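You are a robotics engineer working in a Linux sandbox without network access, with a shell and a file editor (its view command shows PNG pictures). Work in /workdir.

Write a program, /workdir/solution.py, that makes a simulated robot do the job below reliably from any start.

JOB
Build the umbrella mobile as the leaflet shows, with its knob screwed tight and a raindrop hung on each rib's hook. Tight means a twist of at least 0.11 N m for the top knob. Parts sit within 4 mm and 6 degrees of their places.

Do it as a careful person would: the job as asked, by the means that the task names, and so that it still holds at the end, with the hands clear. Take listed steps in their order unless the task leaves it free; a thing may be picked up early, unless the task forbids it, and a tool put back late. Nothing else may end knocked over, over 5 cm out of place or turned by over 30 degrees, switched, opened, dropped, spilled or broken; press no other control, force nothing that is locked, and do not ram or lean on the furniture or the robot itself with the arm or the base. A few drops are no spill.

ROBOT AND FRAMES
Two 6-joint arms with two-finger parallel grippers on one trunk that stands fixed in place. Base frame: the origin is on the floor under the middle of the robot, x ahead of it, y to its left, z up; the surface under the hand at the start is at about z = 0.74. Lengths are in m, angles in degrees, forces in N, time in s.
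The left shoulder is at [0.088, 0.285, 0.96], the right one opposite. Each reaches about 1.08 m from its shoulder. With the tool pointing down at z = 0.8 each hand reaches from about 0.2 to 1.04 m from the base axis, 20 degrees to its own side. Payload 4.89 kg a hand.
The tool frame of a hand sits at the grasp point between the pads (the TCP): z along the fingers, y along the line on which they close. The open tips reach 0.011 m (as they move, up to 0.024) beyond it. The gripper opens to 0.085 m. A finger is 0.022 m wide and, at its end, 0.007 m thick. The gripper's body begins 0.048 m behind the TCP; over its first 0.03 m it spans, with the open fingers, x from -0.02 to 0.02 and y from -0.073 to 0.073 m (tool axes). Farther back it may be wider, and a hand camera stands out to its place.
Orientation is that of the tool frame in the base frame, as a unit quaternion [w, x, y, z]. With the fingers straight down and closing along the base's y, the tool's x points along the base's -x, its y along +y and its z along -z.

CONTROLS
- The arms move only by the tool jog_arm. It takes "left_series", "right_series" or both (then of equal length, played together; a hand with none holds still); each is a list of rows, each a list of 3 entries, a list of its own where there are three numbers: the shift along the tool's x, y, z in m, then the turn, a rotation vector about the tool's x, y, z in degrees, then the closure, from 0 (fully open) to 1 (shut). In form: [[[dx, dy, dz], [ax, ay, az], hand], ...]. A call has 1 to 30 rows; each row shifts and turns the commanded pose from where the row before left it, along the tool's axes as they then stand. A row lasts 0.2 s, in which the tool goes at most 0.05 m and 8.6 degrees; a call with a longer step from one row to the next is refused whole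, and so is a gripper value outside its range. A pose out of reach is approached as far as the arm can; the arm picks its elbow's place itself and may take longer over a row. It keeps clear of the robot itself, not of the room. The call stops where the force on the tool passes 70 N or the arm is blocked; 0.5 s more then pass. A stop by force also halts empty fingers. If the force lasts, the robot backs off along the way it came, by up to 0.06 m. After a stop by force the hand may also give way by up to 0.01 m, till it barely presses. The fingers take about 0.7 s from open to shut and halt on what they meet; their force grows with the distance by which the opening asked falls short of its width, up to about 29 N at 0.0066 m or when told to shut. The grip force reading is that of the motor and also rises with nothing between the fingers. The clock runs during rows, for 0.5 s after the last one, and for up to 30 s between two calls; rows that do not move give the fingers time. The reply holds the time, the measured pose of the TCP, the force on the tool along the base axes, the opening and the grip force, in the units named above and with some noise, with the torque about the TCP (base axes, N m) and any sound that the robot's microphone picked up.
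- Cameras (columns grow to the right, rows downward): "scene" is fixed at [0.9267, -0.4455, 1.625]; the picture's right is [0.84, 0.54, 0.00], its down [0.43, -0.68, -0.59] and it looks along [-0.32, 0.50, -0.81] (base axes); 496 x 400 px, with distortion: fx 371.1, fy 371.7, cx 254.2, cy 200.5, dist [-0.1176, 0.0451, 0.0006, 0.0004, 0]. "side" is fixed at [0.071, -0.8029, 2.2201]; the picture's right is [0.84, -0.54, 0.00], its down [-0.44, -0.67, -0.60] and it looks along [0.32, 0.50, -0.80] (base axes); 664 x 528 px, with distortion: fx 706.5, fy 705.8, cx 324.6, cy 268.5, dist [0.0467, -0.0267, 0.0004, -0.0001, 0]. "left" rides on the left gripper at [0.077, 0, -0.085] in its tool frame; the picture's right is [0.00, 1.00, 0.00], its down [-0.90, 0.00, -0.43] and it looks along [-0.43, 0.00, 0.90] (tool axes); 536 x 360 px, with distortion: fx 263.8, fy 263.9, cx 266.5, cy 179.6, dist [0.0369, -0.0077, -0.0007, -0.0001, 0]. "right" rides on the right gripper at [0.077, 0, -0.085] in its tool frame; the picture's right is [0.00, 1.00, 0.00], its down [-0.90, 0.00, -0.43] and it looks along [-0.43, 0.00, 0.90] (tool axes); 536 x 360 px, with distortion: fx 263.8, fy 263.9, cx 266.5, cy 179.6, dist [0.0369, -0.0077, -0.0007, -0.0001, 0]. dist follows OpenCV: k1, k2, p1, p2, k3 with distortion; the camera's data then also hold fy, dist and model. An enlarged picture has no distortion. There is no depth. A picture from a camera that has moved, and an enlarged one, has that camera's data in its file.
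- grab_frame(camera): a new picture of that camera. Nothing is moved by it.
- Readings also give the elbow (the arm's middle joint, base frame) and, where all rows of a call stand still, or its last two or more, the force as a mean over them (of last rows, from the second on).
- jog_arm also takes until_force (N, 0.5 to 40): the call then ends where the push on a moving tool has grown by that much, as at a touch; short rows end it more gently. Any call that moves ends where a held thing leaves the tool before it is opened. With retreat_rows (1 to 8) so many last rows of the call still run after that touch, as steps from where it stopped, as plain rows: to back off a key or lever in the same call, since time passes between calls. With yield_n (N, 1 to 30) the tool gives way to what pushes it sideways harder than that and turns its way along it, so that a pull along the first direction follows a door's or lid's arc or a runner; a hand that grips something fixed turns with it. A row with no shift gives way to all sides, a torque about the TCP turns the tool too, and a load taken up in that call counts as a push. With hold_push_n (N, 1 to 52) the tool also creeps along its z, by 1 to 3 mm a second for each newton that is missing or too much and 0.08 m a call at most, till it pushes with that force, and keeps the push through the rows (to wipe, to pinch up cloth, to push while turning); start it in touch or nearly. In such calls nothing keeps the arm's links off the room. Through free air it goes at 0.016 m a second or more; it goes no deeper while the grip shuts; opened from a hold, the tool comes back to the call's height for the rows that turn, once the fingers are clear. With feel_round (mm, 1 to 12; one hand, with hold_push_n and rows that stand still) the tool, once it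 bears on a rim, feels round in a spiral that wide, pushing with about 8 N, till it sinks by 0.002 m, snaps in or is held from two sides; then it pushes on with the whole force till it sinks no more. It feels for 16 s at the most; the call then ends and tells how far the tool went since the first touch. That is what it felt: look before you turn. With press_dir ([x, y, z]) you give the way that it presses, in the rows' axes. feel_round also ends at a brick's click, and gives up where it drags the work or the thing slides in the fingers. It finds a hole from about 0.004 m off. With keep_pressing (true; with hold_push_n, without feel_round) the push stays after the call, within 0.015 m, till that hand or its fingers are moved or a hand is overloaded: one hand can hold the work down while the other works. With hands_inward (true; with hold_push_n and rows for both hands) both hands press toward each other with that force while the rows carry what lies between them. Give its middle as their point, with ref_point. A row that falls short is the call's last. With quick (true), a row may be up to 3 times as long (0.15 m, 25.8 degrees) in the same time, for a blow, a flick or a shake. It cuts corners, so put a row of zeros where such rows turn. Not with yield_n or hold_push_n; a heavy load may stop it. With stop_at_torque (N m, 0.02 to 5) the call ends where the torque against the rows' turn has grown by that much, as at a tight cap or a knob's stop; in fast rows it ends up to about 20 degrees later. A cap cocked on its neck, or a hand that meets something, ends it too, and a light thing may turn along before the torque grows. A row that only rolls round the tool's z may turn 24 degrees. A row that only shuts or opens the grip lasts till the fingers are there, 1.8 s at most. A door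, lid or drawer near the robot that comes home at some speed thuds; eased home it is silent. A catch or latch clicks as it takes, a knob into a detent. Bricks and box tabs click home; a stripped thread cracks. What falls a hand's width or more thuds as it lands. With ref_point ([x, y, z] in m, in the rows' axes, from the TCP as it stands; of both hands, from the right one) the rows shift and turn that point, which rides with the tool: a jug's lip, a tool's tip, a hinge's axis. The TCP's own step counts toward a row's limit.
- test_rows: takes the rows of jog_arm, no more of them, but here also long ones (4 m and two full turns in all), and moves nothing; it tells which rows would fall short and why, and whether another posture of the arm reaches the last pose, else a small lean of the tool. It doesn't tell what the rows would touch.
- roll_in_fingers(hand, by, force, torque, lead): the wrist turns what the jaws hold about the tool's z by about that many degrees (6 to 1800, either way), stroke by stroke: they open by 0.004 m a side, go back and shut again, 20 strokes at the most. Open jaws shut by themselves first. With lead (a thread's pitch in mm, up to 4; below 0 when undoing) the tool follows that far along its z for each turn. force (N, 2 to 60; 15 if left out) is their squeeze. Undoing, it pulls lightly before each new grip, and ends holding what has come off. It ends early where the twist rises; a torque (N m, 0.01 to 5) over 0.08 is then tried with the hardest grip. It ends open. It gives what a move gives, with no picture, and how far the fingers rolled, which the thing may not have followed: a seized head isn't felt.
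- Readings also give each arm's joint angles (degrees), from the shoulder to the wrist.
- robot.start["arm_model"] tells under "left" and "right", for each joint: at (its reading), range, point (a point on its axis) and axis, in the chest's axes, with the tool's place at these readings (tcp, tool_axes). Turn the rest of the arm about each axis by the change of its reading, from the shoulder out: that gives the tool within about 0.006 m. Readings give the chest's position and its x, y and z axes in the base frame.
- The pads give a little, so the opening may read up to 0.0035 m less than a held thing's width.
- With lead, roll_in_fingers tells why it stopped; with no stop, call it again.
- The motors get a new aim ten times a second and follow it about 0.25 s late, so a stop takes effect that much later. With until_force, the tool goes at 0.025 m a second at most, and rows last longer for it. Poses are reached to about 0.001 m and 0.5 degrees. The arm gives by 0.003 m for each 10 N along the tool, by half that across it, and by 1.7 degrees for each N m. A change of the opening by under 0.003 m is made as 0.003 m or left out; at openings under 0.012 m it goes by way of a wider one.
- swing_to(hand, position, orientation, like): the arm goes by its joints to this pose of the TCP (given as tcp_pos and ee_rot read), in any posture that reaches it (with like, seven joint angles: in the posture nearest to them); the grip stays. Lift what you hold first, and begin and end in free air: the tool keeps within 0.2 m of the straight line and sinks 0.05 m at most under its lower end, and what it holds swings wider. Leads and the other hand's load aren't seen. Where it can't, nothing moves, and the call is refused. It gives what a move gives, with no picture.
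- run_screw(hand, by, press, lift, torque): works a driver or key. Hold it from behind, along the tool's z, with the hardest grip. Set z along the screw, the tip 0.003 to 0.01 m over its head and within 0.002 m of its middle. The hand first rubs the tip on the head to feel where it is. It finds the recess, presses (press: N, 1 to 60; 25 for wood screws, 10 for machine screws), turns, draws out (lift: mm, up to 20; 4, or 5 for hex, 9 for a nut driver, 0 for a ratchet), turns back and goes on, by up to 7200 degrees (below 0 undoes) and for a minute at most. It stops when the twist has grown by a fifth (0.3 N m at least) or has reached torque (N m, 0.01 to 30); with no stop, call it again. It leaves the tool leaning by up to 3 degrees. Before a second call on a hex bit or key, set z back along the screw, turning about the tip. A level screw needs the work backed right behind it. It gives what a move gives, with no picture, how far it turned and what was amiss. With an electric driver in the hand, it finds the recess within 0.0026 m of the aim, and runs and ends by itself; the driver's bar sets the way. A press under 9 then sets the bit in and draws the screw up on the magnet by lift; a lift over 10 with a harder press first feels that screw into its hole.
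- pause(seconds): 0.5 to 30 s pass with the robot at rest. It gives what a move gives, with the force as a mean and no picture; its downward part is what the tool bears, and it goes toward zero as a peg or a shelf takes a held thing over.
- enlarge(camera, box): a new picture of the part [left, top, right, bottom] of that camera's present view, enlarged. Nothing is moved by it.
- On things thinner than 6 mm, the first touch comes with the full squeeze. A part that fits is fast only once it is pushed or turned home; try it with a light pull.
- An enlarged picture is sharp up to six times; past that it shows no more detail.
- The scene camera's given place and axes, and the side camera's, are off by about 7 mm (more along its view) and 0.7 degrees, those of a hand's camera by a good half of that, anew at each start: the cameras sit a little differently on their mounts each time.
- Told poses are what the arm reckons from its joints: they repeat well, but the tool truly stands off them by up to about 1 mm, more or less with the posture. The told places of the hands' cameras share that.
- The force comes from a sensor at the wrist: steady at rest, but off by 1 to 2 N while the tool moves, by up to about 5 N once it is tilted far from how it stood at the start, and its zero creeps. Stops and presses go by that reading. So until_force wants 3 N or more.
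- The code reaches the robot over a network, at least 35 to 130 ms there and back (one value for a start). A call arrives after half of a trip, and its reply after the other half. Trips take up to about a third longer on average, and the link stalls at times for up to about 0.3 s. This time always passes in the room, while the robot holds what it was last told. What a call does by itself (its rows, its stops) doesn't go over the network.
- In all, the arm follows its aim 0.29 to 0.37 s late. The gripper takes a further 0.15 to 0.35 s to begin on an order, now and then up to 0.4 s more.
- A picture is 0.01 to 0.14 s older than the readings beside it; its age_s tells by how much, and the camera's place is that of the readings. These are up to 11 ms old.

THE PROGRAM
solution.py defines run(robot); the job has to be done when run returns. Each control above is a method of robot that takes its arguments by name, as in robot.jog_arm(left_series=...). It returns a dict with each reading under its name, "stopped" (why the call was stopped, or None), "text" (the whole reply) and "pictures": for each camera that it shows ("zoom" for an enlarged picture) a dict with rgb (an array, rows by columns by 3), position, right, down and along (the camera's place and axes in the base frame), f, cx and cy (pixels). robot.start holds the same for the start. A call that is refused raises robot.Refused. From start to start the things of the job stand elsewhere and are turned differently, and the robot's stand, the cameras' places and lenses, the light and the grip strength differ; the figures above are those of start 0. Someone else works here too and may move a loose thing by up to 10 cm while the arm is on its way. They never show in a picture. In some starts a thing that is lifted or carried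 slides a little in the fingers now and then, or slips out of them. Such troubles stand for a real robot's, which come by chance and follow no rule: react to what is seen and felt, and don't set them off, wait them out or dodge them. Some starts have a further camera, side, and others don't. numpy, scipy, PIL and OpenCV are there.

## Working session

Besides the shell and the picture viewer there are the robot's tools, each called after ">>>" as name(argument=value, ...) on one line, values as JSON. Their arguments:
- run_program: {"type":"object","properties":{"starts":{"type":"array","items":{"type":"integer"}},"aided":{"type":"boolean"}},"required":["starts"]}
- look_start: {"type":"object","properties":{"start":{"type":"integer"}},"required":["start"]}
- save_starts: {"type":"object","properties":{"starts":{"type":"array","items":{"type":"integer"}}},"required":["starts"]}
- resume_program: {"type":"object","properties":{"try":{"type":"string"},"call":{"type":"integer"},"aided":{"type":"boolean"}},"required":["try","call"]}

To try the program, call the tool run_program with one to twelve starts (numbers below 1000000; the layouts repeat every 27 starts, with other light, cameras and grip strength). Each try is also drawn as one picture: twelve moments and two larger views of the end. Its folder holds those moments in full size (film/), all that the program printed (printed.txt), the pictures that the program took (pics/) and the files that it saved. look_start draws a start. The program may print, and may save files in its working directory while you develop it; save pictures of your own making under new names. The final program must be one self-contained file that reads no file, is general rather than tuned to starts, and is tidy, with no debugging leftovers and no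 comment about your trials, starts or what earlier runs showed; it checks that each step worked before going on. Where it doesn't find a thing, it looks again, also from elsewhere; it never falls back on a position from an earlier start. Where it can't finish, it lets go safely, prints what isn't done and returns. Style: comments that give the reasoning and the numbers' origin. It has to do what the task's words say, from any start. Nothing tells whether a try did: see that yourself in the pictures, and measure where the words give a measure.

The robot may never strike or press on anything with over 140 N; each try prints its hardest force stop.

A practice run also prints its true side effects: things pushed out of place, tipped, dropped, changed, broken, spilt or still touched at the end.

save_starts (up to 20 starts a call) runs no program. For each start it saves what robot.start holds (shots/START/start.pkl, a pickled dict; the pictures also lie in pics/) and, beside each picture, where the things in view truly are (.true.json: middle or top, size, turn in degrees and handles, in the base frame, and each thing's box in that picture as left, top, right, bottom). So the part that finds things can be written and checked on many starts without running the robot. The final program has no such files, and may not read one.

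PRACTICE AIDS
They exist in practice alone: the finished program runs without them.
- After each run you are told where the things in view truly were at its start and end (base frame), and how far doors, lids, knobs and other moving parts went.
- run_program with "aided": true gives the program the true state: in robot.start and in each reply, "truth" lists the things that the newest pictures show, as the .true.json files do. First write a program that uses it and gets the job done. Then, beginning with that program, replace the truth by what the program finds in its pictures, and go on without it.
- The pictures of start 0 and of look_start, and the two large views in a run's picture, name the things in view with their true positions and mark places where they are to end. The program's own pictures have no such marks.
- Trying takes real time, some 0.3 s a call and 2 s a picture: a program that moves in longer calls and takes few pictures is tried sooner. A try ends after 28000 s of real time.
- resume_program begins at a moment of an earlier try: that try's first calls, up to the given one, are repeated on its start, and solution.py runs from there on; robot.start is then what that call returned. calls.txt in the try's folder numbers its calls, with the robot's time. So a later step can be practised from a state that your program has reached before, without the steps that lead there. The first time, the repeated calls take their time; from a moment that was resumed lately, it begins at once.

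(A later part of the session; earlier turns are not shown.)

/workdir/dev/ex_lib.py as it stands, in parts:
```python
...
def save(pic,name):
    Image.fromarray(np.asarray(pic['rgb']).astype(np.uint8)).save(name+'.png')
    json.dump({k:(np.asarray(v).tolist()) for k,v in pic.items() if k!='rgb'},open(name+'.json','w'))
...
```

View /workdir/v/a.png

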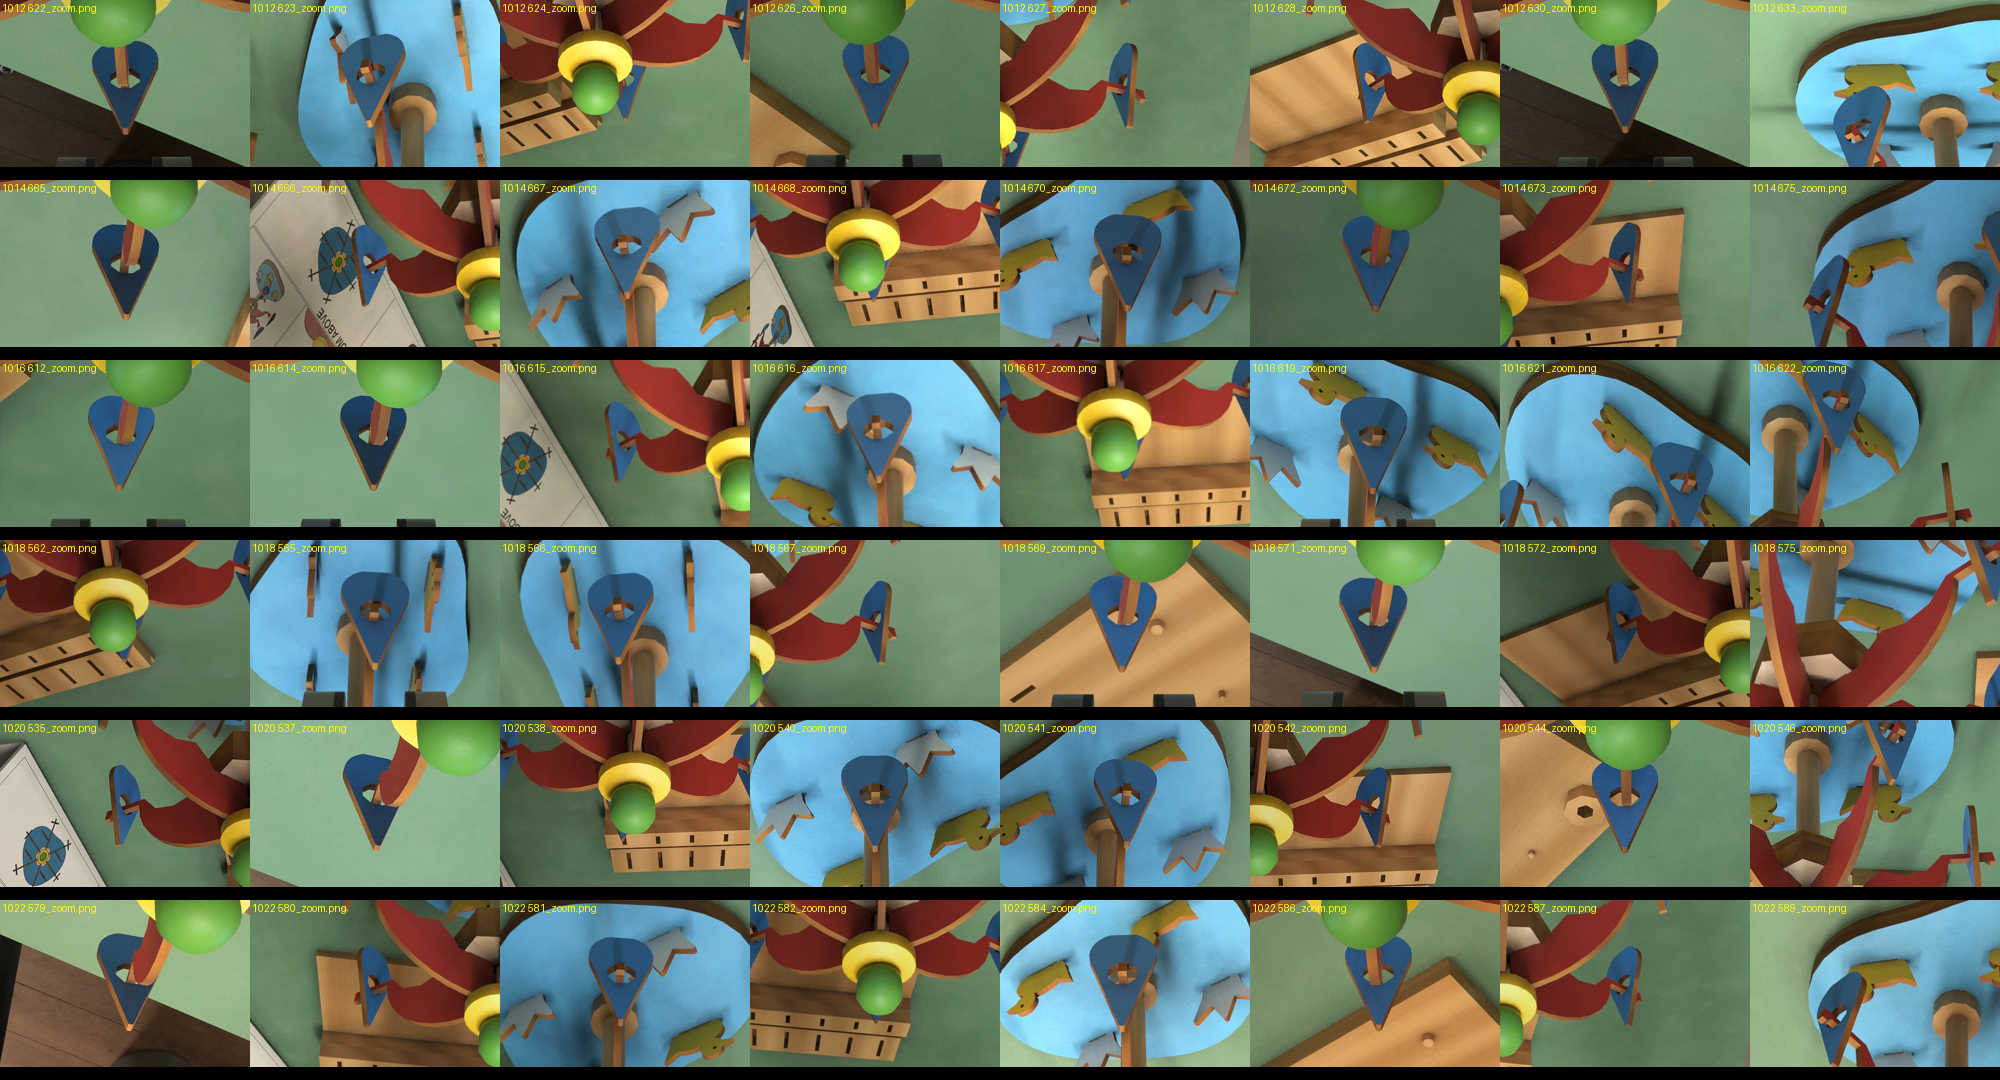

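```bash
cd /workdir && cat src/50_bench.py
```

```text
# ---------------------------------------------------------------------------
# The bench: what stands where, and the looking that tells it.
# ---------------------------------------------------------------------------

TABLE = 0.74        # the table's height as the task gives it; it is felt for in calibrate
LIMB = 0.072        # the radius of wrist and forearm, 0.06 m, with a margin
TRAVEL = 0.335      # over the table: a drop, 71 mm below the TCP, then clears the knob by 3 cm
LOW = 0.15          # over the table: a duck then clears all but the mast in the tray, and the hand's camera that too


class Bench:
    """What is known of the table and the things on it, and the means of finding it out."""

    def __init__(self, robot):
        self.robot = robot
        self.left, self.right = self.arms = Arm(robot, "left"), Arm(robot, "right")
        self.table, self.wall = TABLE, None     # the table's z, and the y of the wall on its left
        self.leaflet = shift(x=2.0)             # the middle of its foot; out of the way till it has been seen
        self.attempt = 0                        # how often the present step has failed
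        self.parts = kit()
        self.rng = np.random.default_rng(0)
        # The boards' poses, and "top": the base's frame as the mast leans and turns in its socket.
        self.where = {}

    @property
    def high(self):
        return self.table + TRAVEL

    def other(self, arm):
        return self.right if arm is self.left else self.left

    def built(self, kind):
        return [part for part in self.parts if part.kind is kind and part.state in ("placed", "built")]

    def site(self, part):
        return self.where[part.frame] @ part.site

    def store(self, part):
        return self.where[part.holder] @ part.store

    def standing(self):
        """The parts whose places are known, with their poses."""
        return [(part, self.store(part) if part.state == "stored" else self.site(part))
                for part in self.parts if part.state in ("stored", "placed", "built")]

    def furniture(self):
        """Points all over the boards and the parts that stand on them."""
        return np.concatenate([carry(self.where[name], board.solid) for name, board in BOARDS.items()]
                              + [carry(pose, part.kind.solid) for part, pose in self.standing()])

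    def obstacles(self, point):
        """What stands round a point. Beyond 6 cm only wide parts of the hand matter, and fewer points do."""
        sheet = grid(*[np.arange(-0.3, 0.3, 0.0025)] * 2).reshape(-1, 3)
        # The leaflet leans back by 25 degrees. The sheet is wider than it, so a part may lie beyond its line.
        leaflet = self.leaflet @ shift(x=max(carry(inv(self.leaflet), point)[0] + 0.02, 0)) @ turn(y=-65)
        points = np.r_[self.furniture(), sheet + [*point[:2], self.table], carry(leaflet, sheet),
                       carry(shift(point[0], self.wall, self.table) @ turn(x=90), sheet)]
        distance = np.linalg.norm(points - point, axis=1)
        return points[(self.rng.random(len(points)) * distance ** 2 < 0.06 ** 2) & (distance < 0.4)]

    # -- Places for the hands -------------------------------------------------

    def free(self, arm, T):
        """Whether the arm can hold this pose clear of the trunk, the wall on the left and the other hand."""
        x, y, _ = carry(T, [(0, 0, -0.242), (0, 0, -0.048), place(CAMERA)]).T
        return (arm.reaches(T) and abs(arm.roll(T)) < 165 and x.min() > 0.24
                and max(*arm.joints(T)[:, 1], y[1], y[2] - 0.03) < self.wall - LIMB
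                and np.min(arm.side * (y - self.other(arm).pose[1, 3])) > 0.16)

    def approachable(self, arm, goal, furniture):
        """Whether the hand can come to the goal along its fingers, with wrist and forearm clear of everything."""
        joints = arm.joints(goal)
        limb = np.linspace(joints[:-1], joints[1:], 8).reshape(-1, 3)
        # On a way straight down there is room to lean, should its upper end be out of reach.
        return (self.free(arm, goal) and (goal[2, 2] < -0.99 or self.free(arm, run_up(goal)))
                and limb[:, 2].min() > self.table + LIMB and cdist(limb, furniture[::40]).min() > LIMB)

    def park(self, arm):
        arm.travel(upright([0.42, 0.39 * arm.side, self.high], 0) @ DOWN, self.high)

    def watch(self, arm, height=None):
        """To the post from which this hand sees both the mobile and what the other one holds at this height.

        Its fingers are then 0.22 m from the mast, and the other hand keeps within 0.17 m. So where the
        wall is in the forearm's way, the post goes round toward the robot rather than nearer to the mast.
        """
        point = place(at_height(self.where["base"], (height or self.high) - 0.06))
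        posts = [sighting(point, 0.4, -heading * arm.side, 30) for heading in (80, 70, 60, 50)]
        arm.travel(min(posts, key=lambda T: max(arm.joints(T)[:, 1].max(), self.wall - LIMB)), self.high)

    def bring(self, arm, goal):
        """Takes the hand to over the goal. If it is low it stays so, where it can pass the mast in the tray.

        The gripper spans 73 mm to either side, so it keeps 95 mm from the mast, if need be by a way round.
        """
        level = at_height(goal, arm.aim[2, 3])
        mast = place(at_height(self.where["tray"] @ at(*MAST_STORE), level[2, 3]))
        halfway = unit(unit(place(arm.aim) - mast) + unit(place(level) - mast))
        aside = shift(*mast + 0.15 * halfway - place(level)) @ level
        for way in ([level], [aside, level]) if level[2, 3] < self.table + LOW + 0.01 else ():
            corners = np.array([place(T) for T in [arm.aim] + way])
            if np.linalg.norm(np.linspace(corners[:-1], corners[1:]) - mast, axis=-1).min() > 0.095:
                log("bring low", len(way))  # DEV
                return arm.move(*way)
        return arm.travel(at_height(goal, self.high), self.high)

    def vantages(self, arm, point, dip):
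        """The poses, all round a point and at about the height of travel, from which the hand can look at it."""
        distance = max((self.high + 0.075 - point[2]) / np.sin(np.radians(dip)), 0.25)
        poses = [sighting(point, distance, heading, dip) for heading in range(-150, 151, 15)]
        return [T for T in poses if self.free(arm, T)]

    # -- The boards -----------------------------------------------------------

    def note(self, name, T):
        if name == "base":
            self.where["top"] = T @ inv(self.where["base"]) @ self.where["top"] if "top" in self.where else T
        self.where[name] = T

    def find(self, arm, name, anew=False):
        """Seeks a board in wide pictures: over the middle of the table, then nearer, then farther."""
        board, known = BOARDS[name], self.where.get(name)
        level = self.table + board.height * MM
        # Tray and rack are told from their half-turned selves by their contents, which dwindle.
        yaws = range(0, 360, 5) if known is None or name == "base" else yaw_of(known) + np.arange(-40, 41, 5)
        if not arm.load:
            arm.set_fingers(85, now=False)
        for x in (0.7, 0.5, 0.9):
            spot = np.array([x, (0.04 if name == "base" else 0.2) * arm.side, self.table])
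            arm.travel(sighting(spot, 0.52, 0, 70), self.high)
            view = arm.look()
            # What stands on the base hides its shape from the search, so there the outline picks the yaw.
            guesses = search(view, board.patches, shift(*spot[:2], level), 0.45, 0.004, yaws)
            guesses = guesses if name == "base" else guesses[:1]
            T, share = max((refit([view], [board.outline], T, (9, 9, 9, 0, 0, 4), (12, 6, 3, 2))
                            for T in guesses + [known] * (known is not None)), key=lambda fit: fit[1].min())
            log("find", name, x, share, P(T))  # DEV
            if share.min() > 0.35:
                if name == "rack":
                    self.find_wall(view, spot, carry(T, board.solid)[:, 1].max())
                    self.find_leaflet(view, spot)
                if known is None or anew or np.any(gap(known, at_height(T, level)) > (4, 2)):
                    self.note(name, at_height(T, level))
                return
        raise Trouble(f"the {name} is not to be seen")

    def find_wall(self, view, spot, rack_end):
        """The wall begins where the table's colour ends: left of the rack, and of the spot in the view's middle."""
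        strip = spot + grid(np.arange(-0.2, 0.05, 0.01), np.arange(max(rack_end + 0.02 - spot[1], 0.3), 0.6, 0.005))
        tints = np.median(tint(view.under(view.rgb, strip))[..., :2], axis=0)
        self.wall = strip[0, 1 + np.argmax(np.linalg.norm(tints[2:] - tints[:-2], axis=1)), 1]
        log("wall", self.wall)  # DEV

    def find_leaflet(self, view, spot):
        """The leaflet is the largest white patch on the table. It stands on that patch's longest front edge."""
        cells = spot + grid(np.arange(-0.1, 0.5, 0.005), np.arange(-0.5, self.wall - spot[1] - 0.02, 0.005))
        colours = view.under(view.rgb, cells) * view.shows(view.project(cells))[..., None]
        # The fingers are grey too, but far darker than the table, which fills most of the view.
        white = (GREY.member(colours) > 0.5) & (colours.sum(-1) > 0.85 * np.median(view.rgb.sum(-1)))
        blobs = ndimage.label(ndimage.binary_opening(white, iterations=2))[0]
        patch = cells[blobs == 1 + np.argmax(np.bincount(blobs.ravel(), minlength=2)[1:])]
        if len(patch) > 400:        # 100 cm2, more than any part
            poses = [upright(patch.mean(0), yaw) for yaw in range(-25, 26)]
            poses = [T @ shift(x=carry(inv(T), patch)[:, 0].min()) for T in poses]
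            self.leaflet = max(poses, key=lambda T: np.exp(-carry(inv(T), patch)[:, 0] / 0.01).sum())

    def follow(self, arm, name, rough=False):
        """Measures a board's place again from where the hand is, just before it is needed.

        Rough is for a camera whose mount is not yet known, which may put the board a centimetre off.
        """
        outline, T = BOARDS[name].outline, self.where[name]
        # The upper and lower edges of tray and rack look alike, and may show as little as 4 mm apart.
        reaches = (16, 12, 8, 4, 2, 1)[0 if rough else 2:] if name == "base" else (2.5, 1.5, 1)
        spread = (9, 9, 9, 1, 1, 3) if rough else (4, 4, 0.5, 0, 0, 2)
        new, share = refit([arm.look(carry(T, outline.points))], [outline], T, spread, reaches)
        log("follow", name, as_nudge(inv(T) @ new), share)  # DEV
        # From this near, 40 % or more of the base's outline is in view, and 20 % or more of the others'.
        if share.min() < (0.25 if name == "base" else 0.14):
            self.moved(arm, name)
        self.note(name, upright([*place(new)[:2], T[2, 3]], yaw_of(new)))

    def moved(self, arm, name):
        """A board does not show where it should: finds it anew and ends the step, to be run again."""
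        arm.withdraw(self.high)
        self.find(arm, name)
        raise Trouble(f"the {name} was not where it had been")

    def calibrate(self, arm):
        """Finds how the camera sits on the hand, from views of the base. Returns the base's pose."""
        base = self.where["base"]
        p, middle = place(base), arm.heading(base @ DOWN)
        views = []

        def view_from(*goals):
            arm.move(*goals)
            views.append(arm.look(carry(base, BASE_TOP.points), 20))
            if refit(views[-1:], [BASE_TOP], base, (9, 9, 9, 1, 1, 3), (12, 8, 4, 2))[1].min() < 0.3:
                raise Trouble("the base was not where it had been")

        for aside in (-0.03, 0.13):
            view_from(upright(p + [-0.03, aside * arm.side, 0.3], middle) @ DOWN)
        low = [arm.eased(upright(p + [0, 0, 0.13], middle) @ DOWN) @ turn(z=a) for a in (0, 100, -100)]
        view_from(at_height(low[0], self.high), low[0])
        view_from(low[1])
        view_from(low[2])
        # The shut fingertips find the height of the base's top, beside the collar.
        arm.set_fingers(0, now=False)
        spot = raised(upright(p + [-0.04, 0.02 * arm.side, 0], middle) @ DOWN, fingertips(0))
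        arm.move(raised(spot, 60))
        arm.feel(raised(spot, 15), 6, 5)
        touched = arm.feel(raised(spot, -12), 4, 2)
        top = carry(arm.pose @ at(z=fingertips(0)), (0, 0, 0))[2]
        if not touched or abs(top - p[2]) > 9 * MM:
            raise Trouble("the base was not where it had been")
        base = at_height(base, top)
        arm.set_fingers(85, now=False)
        view_from(at_height(arm.aim, self.high), sighting(p, 0.44, -80 * arm.side, 40))

        # The three low views differ by a roll of the wrist alone and agree exactly. The others
        # are taken in other postures, and each may be off by a fraction of a millimetre.
        def poses(x):
            slack = [x[10:13], x[13:16], *np.zeros((3, 3)), x[16:19]]
            scale = np.diag([1 + x[19] / 100] * 3 + [1])
            return [inv(view.told @ nudge(x[:6])) @ at(*s) @ base @ nudge([*x[6:9], 0, 0, x[9]]) @ scale
                    for view, s in zip(views, slack)]

        x, shares = fit([(view, BASE_TOP) for view in views], poses,
                        [5, 5, 8, 0.6, 0.6, 0.6, 10, 10, 0.2, 3] + [0.3] * 9 + [0.3], (12, 8, 4, 2, 1, 1))
        log("calibrate", arm.name, base[2, 3] * 1000 - 762, x[:10], shares)  # DEV
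        if shares.min() < 0.35:
            raise Trouble("the views of the base do not agree")
        arm.mount = nudge(x[:6])
        return base @ nudge([*x[6:9], 0, 0, x[9]])

    # -- The mobile -----------------------------------------------------------

    def sight_top(self, arm):
        """Measures how the mast leans and is turned, by the uppermost parts that it carries.

        Its socket leaves it about a degree of lean and a few degrees of turn. Hub and cap are seen
        from straight above, by the hand that is to work on them; the ribs by both hands.
        """
        parts = self.built(RIB) if self.built(KNOB) else self.built(CAP) or self.built(HUB)
        top, models, sites = self.where["top"], [part.kind.models[0] for part in parts], [part.site for part in parts]
        points = np.concatenate([carry(top @ site, model.points) for model, site in zip(models, sites)])
        views = [hand.look(points, 12) for hand in (self.arms if len(parts) > 1 else [arm])]
        spread = (0, 0, 0.3, 1.2, 1.2, 0 if parts[0].kind is CAP else 3)
        new, shares = refit(views, models, top, spread, (7, 4, 2, 1, 0.6), within=sites)
        log("top", as_nudge(inv(self.where["base"]) @ new), np.sort(shares.ravel())[::-1][:4])  # DEV
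        if shares.max() < 0.25:
            self.moved(arm, "base")
        self.where["top"] = at_height(new, top[2, 3])

    def confirm(self, arm, part):
        """Looks whether the part shows where it should: from the watching hand's post, else from nearer."""
        site, model = self.site(part), part.kind.models[0]
        points = carry(site, model.points)
        middle = points.mean(0)
        # The mast leans anew with every drop, which takes the hooks along by a few millimetres.
        leeway = 5.0 if part.kind is DROP else 3.5

        def squareness(T):
            return abs(unit(middle - place(T @ CAMERA)) @ site[:3, 1]) if part.kind.flat else 1.0

        def shows(hand):
            # One picture cannot tell distance, so the outline may only shift and turn across the view.
            view = hand.look(points, 15)
            F = framed(middle, np.cross(middle - place(view.pose), (0, 0, 1)), middle - place(view.pose))
            new, share = refit([view], [model], F, (3, 3, 0, 0, 0, 3), within=inv(F) @ site)
            log("confirm", part, hand.name, gap(F, new), share, squareness(hand.pose))  # DEV
            # Over half of the hub's outline is its slots; with less in view it could be upside down.
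            return share.min() > (0.55 if part.kind is HUB else 0.3) and np.all(gap(F, new) < (leeway, 5))

        def nearer():
            for dip in (50, 40):
                for T in sorted(self.vantages(arm, middle, dip), key=squareness)[:-5:-3]:
                    arm.travel(T, self.high)
                    yield arm

        watcher = self.other(arm)
        if not (squareness(watcher.pose) > 0.35 and shows(watcher) or any(map(shows, nearer()))):
            part.state, part.pose = "lost", site
            raise Trouble(f"the {part} does not show in its place")
        part.state = "built"

    # -- A part that has gone astray --------------------------------------------

    def unexplained(self, view, kind):
        """How much each pixel looks like this kind of part and unlike what is known to be there."""
        paint, tints = kind.models[0].paint, tint(view.rgb)
        like, ground = paint.member(view.rgb), np.zeros(view.size[::-1], int)
        for i, (name, board) in enumerate(BOARDS.items(), 1):
            ground[view.covered(carry(self.where[name], board.solid), 2.5)] = i
        taken, explained = np.zeros(like.shape, bool), np.zeros(like.shape)
        for part, pose in self.standing():
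            covered = view.covered(carry(pose, part.kind.solid), 2)
            taken |= covered
            # Over a known part of the same colour nothing can be told.
            own = part.kind.models[0].paint
            painted, bare = own.member(view.rgb[covered]), WOOD.member(view.rgb[covered])
            alike = 0.75 * painted if own is paint else np.maximum(painted, bare)
            explained[covered] = np.maximum(explained[covered], alike)
        # Nor does the usual tint of the table, or of a board, count on it.
        unusual = np.ones(like.shape)
        for i in np.unique(ground[~taken]):
            usual = np.median(tints[(ground == i) & ~taken], axis=0)
            unusual[ground == i] -= np.exp(-np.sum(((tints[ground == i] - usual) / (0.13, 0.13, 1.0)) ** 2, axis=1))
        # The mast shows on wood as a stripe under 20 mm wide, lighter by a fifth than the shade on its flanks.
        if paint.blends:
            scale = view.f * view.pose[2, 2] / (self.table - view.pose[2, 3])
            unusual = np.clip(ndimage.white_tophat(tints[..., 2], int(0.02 * scale)) / 0.2, unusual, 1)
        return cv2.GaussianBlur(np.float32(like * unusual * (1 - explained)), (0, 0), 1.5)

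    def rests(self, kind, T, furniture):
        """Whether a part at this pose touches the furniture or lies on the table; a plate would lie flat there.

        The leaflet's drawings of the parts do neither.
        """
        solid = carry(T, kind.solid)
        height = solid[:, 2].mean() - 4 * MM if kind.flat else solid[:, 2].min()
        return height < self.table + 5 * MM or furniture.query(solid, distance_upper_bound=5 * MM)[0].min() < 5 * MM

    def sunk(self, kind, T, furniture):
        """Whether a part at this pose reaches into the table, or the mast into a board, whose edges look like it."""
        core = carry(T, np.outer(np.arange(30, 125, 5), (0, 0, MM)))
        space = np.minimum(*[furniture.query(core + (0, 0, up * MM))[0] for up in (0, 8)])
        return carry(T, kind.solid)[:, 2].min() < self.table - 4 * MM or kind is MAST and np.median(space) < 3 * MM

    def recognise(self, part, views, spot):
        """How much of the part shows near the spot in these views, from 0 to 1, and its best pose there."""
        kind = part.kind
        masks = [self.unexplained(view, kind) for view in views]
        # Places that show the colour in two views or more; up high only the mobile could hold anything.
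        cells = np.moveaxis(np.mgrid[-0.16:0.16:0.004, -0.16:0.16:0.004, 0:0.24:0.004], 0, -1) + [*spot[:2], self.table]
        # The leaflet has the colour of a splash, but no part shows as much as 3500 mm2.
        seen = np.array([view.under(view.small_blobs(mask, spot, 3500), cells) * view.shows(view.project(cells))
                         for view, mask in zip(views, masks)])
        over_base = np.linalg.norm((cells - place(self.where["base"]))[..., :2], axis=-1) < 0.13
        votes = np.mean(seen * np.roll(seen, 1, axis=0), axis=0) + 2 * seen.prod(0)
        votes = ndimage.gaussian_filter(votes * (over_base | (cells[..., 2] < self.table + 0.1)), 2)
        peaks = (votes == ndimage.maximum_filter(votes, 9)) & (votes > 0.02)
        on, off = kind.probes
        weights = np.r_[np.full(len(on), 1 / len(on)), np.full(len(off), -0.5 / max(len(off), 1))]
        centred = shift(*kind.solid.mean(0))
        guesses = [self.store(part), self.site(part), part.pose]
        for rank, peak in enumerate(cells[peaks][np.argsort(-votes[peaks])[:6]]):
            distinct = []
            for T in match(views, masks, np.r_[on, off], weights, peak, self.rng):
                if not any(kind.alike(T, U) for U in distinct):
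                    distinct.append(T)
            guesses += distinct[:10 if rank == 0 else 5]
        twins = [place(pose @ centred) for other, pose in self.standing() if other.kind is kind]
        best, furniture = (0.0, 0.0, None), KDTree(self.furniture())
        for T in (T @ aspect for T in guesses for aspect in kind.aspects):
            T, shares = refit(views, kind.models, T @ centred, (4, 4, 4, 8, 8, 8), within=inv(centred))
            T = T @ inv(centred)
            coloured = min(0.4 + np.mean([view.under(mask, carry(T @ aspect, on)) for view, mask in zip(views, masks)
                                          for aspect in kind.aspects]), 1)
            coloured *= 1 if self.rests(kind, T, furniture) else 0.6
            weight = evidence(views, kind.models, T, shares) * coloured
            log("   guess", weight, coloured, shares.ravel(), as_nudge(T @ centred))  # DEV
            if (weight > best[0] and not self.sunk(kind, T, furniture)
                    and all(np.linalg.norm(twin - place(T @ centred)) > 6 * MM for twin in twins)):
                best = weight, shares[:, 0].mean() * coloured, T
        return best[1:]

    def look_round(self, spot, half, normal):
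        """Three views of a square (m) round the spot: from two sides, 120 degrees apart, and from above.

        None should see a face with this normal edge-on. A little chance makes a second look differ from the first.
        """
        def ray(T):
            return unit(spot - place(T @ CAMERA))

        def merit(T):
            return min(abs(ray(T) @ normal), 0.5) + self.rng.uniform(0, 0.05)

        def apart(a, b):
            return abs(wrap(bearing(ray(a)) - bearing(ray(b))))

        arm = self.left if spot[1] > 0 else self.right
        self.park(self.other(arm))
        arm.set_fingers(85, now=False)
        low = self.vantages(arm, spot, 52)
        steep = self.vantages(arm, spot, 72) or self.vantages(arm, spot, 62) or low
        if len(low) < 2:
            return []
        a, b = max(combinations(low, 2), key=lambda pair: sum(map(merit, pair)) - abs(apart(*pair) - 120) / 200)
        between = max(steep, key=lambda T: merit(T) + min(apart(T, a), apart(T, b), 60) / 300
                      - abs(arm.roll(T) - arm.roll(a)) / 3000)
        views = []
        for T in (a, between, b):
            arm.travel(T, self.high)
            views.append(arm.look(spot[None], half / MM))
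        return views

    def locate(self, part):
        """Seeks a lost part, from where it was last known outward over the table."""
        middle, before = part.kind.solid.mean(0), part.pose
        last = carry(before, middle)
        self.park(self.right)
        for name in ("base", "rack"):
            self.find(self.left, name)
        self.park(self.left)
        self.find(self.right, "tray")
        spots = [np.array([last[0] + x, last[1] + y, self.table + 0.03])
                 for x in np.arange(-3, 4) * 0.2 for y in np.arange(-5, 6) * 0.2]
        # The table is 1.2 m wide; nothing beyond x = 1 m could be reached.
        spots = [spot for spot in spots if 0.25 < spot[0] < 1.0 and 0 < self.wall - spot[1] < 1.2]
        # A plate that stands on edge mostly does so in a slot of its holder. Later searches try other sides.
        normal = (turn(z=self.rng.uniform(0, 180) * (self.attempt >= 4)) @ self.store(part))[:3, 1]
        # Stray edges bear out a fifth of an outline or so, the part itself half of it or more.
        best = 0.3, None
        for spot in sorted(spots, key=lambda spot: np.linalg.norm(spot - last)):
            views = self.look_round(spot, 0.13, normal)
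            merit, pose = self.recognise(part, views, spot) if views else (0, None)
            log("locate", part, spot, merit, None if pose is None else as_nudge(pose))  # DEV
            if merit > 0.18:
                # Enlarged pictures, centred on it, settle whether that is the part and just how it lies.
                part.pose, spot = pose, carry(pose, middle)
                views = self.look_round(spot, np.ptp(part.kind.solid, axis=0).max() / 2 + 0.025,
                                        pose[:3, 1] if part.kind.flat else (0, 0, 1))
                merit, pose = self.recognise(part, views, spot) if views else (0, None)
                log("closer", part, spot, merit, None if pose is None else as_nudge(pose))  # DEV
                best = max(best, (merit, pose), key=lambda option: option[0])
                if merit > 0.45:
                    break
        part.pose = before if best[1] is None else best[1]
        if best[1] is None:
            if self.attempt < 8 or part.kind is KNOB or not self.is_home(part, before):
                raise Unseen(f"the {part} is not to be seen")
            print(f"The {part} cannot be made out, but it was felt to go home and three searches show it nowhere else.")
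        part.state = "built" if self.is_home(part, part.pose) else "loose"
        # How the round mast is turned hardly shows, but back in the tray's socket it can be turned only one way.
        if part.kind is MAST and MAST.alike(part.pose, self.store(part)):
            part.state = "stored"
        # Nor does it show how the knob lies. Till its bore has been seen, it is taken to lie as it did.
        if part.kind is KNOB:
            part.pose = shift(*carry(part.pose, middle) - carry(before, middle)) @ before
            on_rod = np.all(np.abs(place(part.pose) - place(raised(self.site(part), 3))) < np.array([4, 4, 6]) * MM)
            part.state = "placed" if on_rod else "loose"

    def is_home(self, part, pose):
        """Whether the pose is within the job's 4 mm and 6 degrees of the part's site, with a little to spare."""
        error, middle = inv(self.site(part)) @ pose, part.kind.solid.mean(0)
        askew = abs(wrap(yaw_of(error), part.kind.period)) * part.kind.flat
        return (np.linalg.norm(carry(error, middle) - middle) < 3.2 * MM
                and error[2, 2] > np.cos(np.radians(5)) and askew < 5.5)
```

```bash
cd /workdir && python3 - <<'EOF'
import glob, os
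from PIL import Image, ImageDraw
ps = sorted(glob.glob('runs/039_start1004/pics/*.png'))
n = len(ps)
sel = ps[-48:-20]
W, H = 280, 200
im = Image.new('RGB', (W * 7, H * 4)); dr = ImageDraw.Draw(im)
for i, p in enumerate(sel):
    a = Image.open(p).convert('RGB'); a.thumbnail((W, H)); im.paste(a, (i % 7 * W, i // 7 * H))
    dr.text((i % 7 * W + 2, i // 7 * H + 2), os.path.basename(p), fill='yellow')
im.save('v/a.png')
EOF
```

```text
(no output)
```

View /workdir/v/a.png

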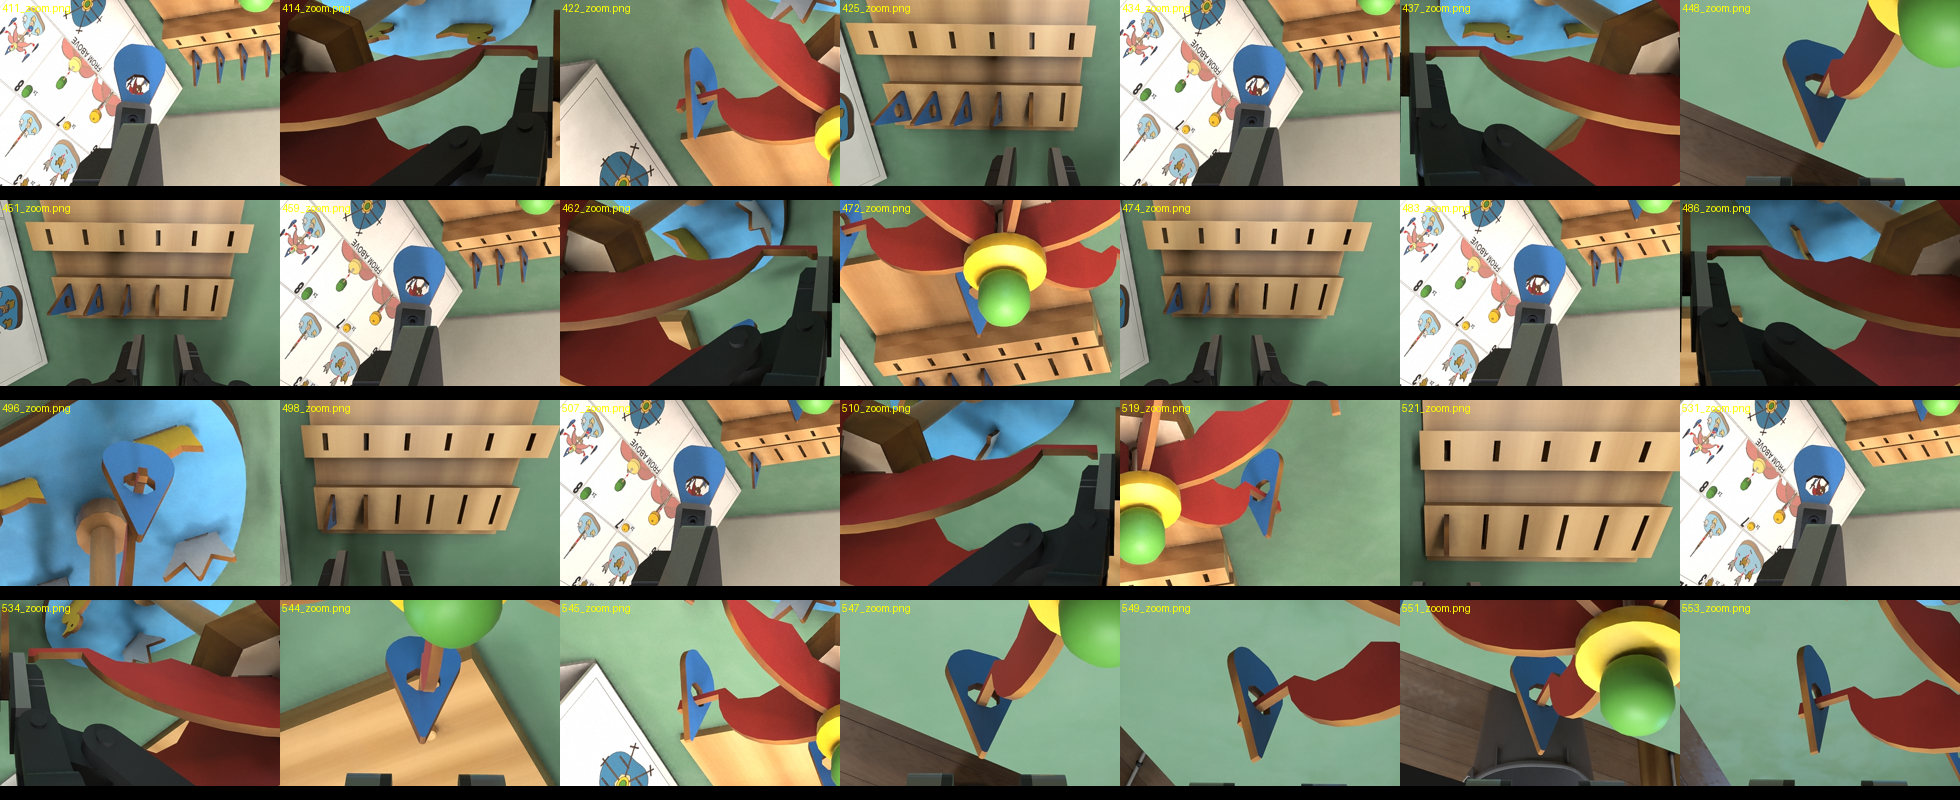

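```bash
cd /workdir && python3 - <<'EOF'
import glob, os
from PIL import Image, ImageDraw
ps = sorted(glob.glob('runs/039_start1004/pics/*.png'))
sel = ps[-20:]
W, H = 390, 262
im = Image.new('RGB', (W * 5, H * 4)); dr = ImageDraw.Draw(im)
for i, p in enumerate(sel):
    a = Image.open(p).convert('RGB'); a.thumbnail((W, H)); im.paste(a, (i % 5 * W, i // 5 * H))
    dr.text((i % 5 * W + 2, i // 5 * H + 2), os.path.basename(p), fill='yellow')
im.save('v/a.png')
EOF
tail -75 runs/039_start1004/calls.txt | tr '\n' ';'
```

```text
482 1070.6 s jog_arm;483 1071.9 s jog_arm;484 1074.2 s jog_arm;485 1075.8 s jog_arm;486 1077.3 s jog_arm;487 1079.2 s jog_arm;488 1081.1 s jog_arm;489 1085.2 s jog_arm;490 1085.2 s enlarge;491 1085.3 s enlarge;492 1089.8 s jog_arm;493 1089.9 s enlarge;494 1092.6 s jog_arm;495 1092.7 s enlarge;496 1095.4 s jog_arm;497 1095.5 s enlarge;498 1098.6 s jog_arm;499 1098.7 s enlarge;500 1102.8 s jog_arm;501 1108.3 s jog_arm;502 1108.3 s enlarge;503 1112.1 s jog_arm;504 1112.1 s enlarge;505 1115.6 s jog_arm;506 1119.5 s jog_arm;507 1119.6 s enlarge;508 1123.3 s jog_arm;509 1123.4 s enlarge;510 1126.9 s jog_arm;511 1126.9 s enlarge;512 1132.8 s jog_arm;513 1132.9 s enlarge;514 1141.6 s jog_arm;515 1141.7 s enlarge;516 1144.8 s jog_arm;517 1144.8 s enlarge;518 1150.8 s jog_arm;519 1150.8 s enlarge;520 1159.5 s jog_arm;521 1161.8 s jog_arm;522 1163.0 s jog_arm;523 1164.3 s jog_arm;524 1170.4 s jog_arm;525 1171.9 s jog_arm;526 1174.2 s jog_arm;527 1176.1 s jog_arm;528 1180.2 s jog_arm;529 1184.0 s jog_arm;530 1184.1 s enlarge;531 1188.4 s jog_arm;532 1191.9 s jog_arm;533 1192.0 s enlarge;534 1193.3 s jog_arm;535 1194.6 s jog_arm;536 1195.9 s jog_arm;537 1198.1 s jog_arm;538 1199.8 s jog_arm;539 1201.3 s jog_arm;540 1203.2 s jog_arm;541 1205.1 s jog_arm;542 1208.8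 s jog_arm;543 1208.8 s enlarge;544 1212.1 s jog_arm;545 1212.2 s enlarge;546 1212.3 s enlarge;547 1212.4 s enlarge;548 1215.5 s jog_arm;549 1215.6 s enlarge;550 1218.7 s jog_arm;551 1218.8 s enlarge;552 1218.8 s enlarge;553 1218.9 s enlarge;554 1219.0 s enlarge;555 1223.1 s jog_arm;556 1227.2 s jog_arm;
```

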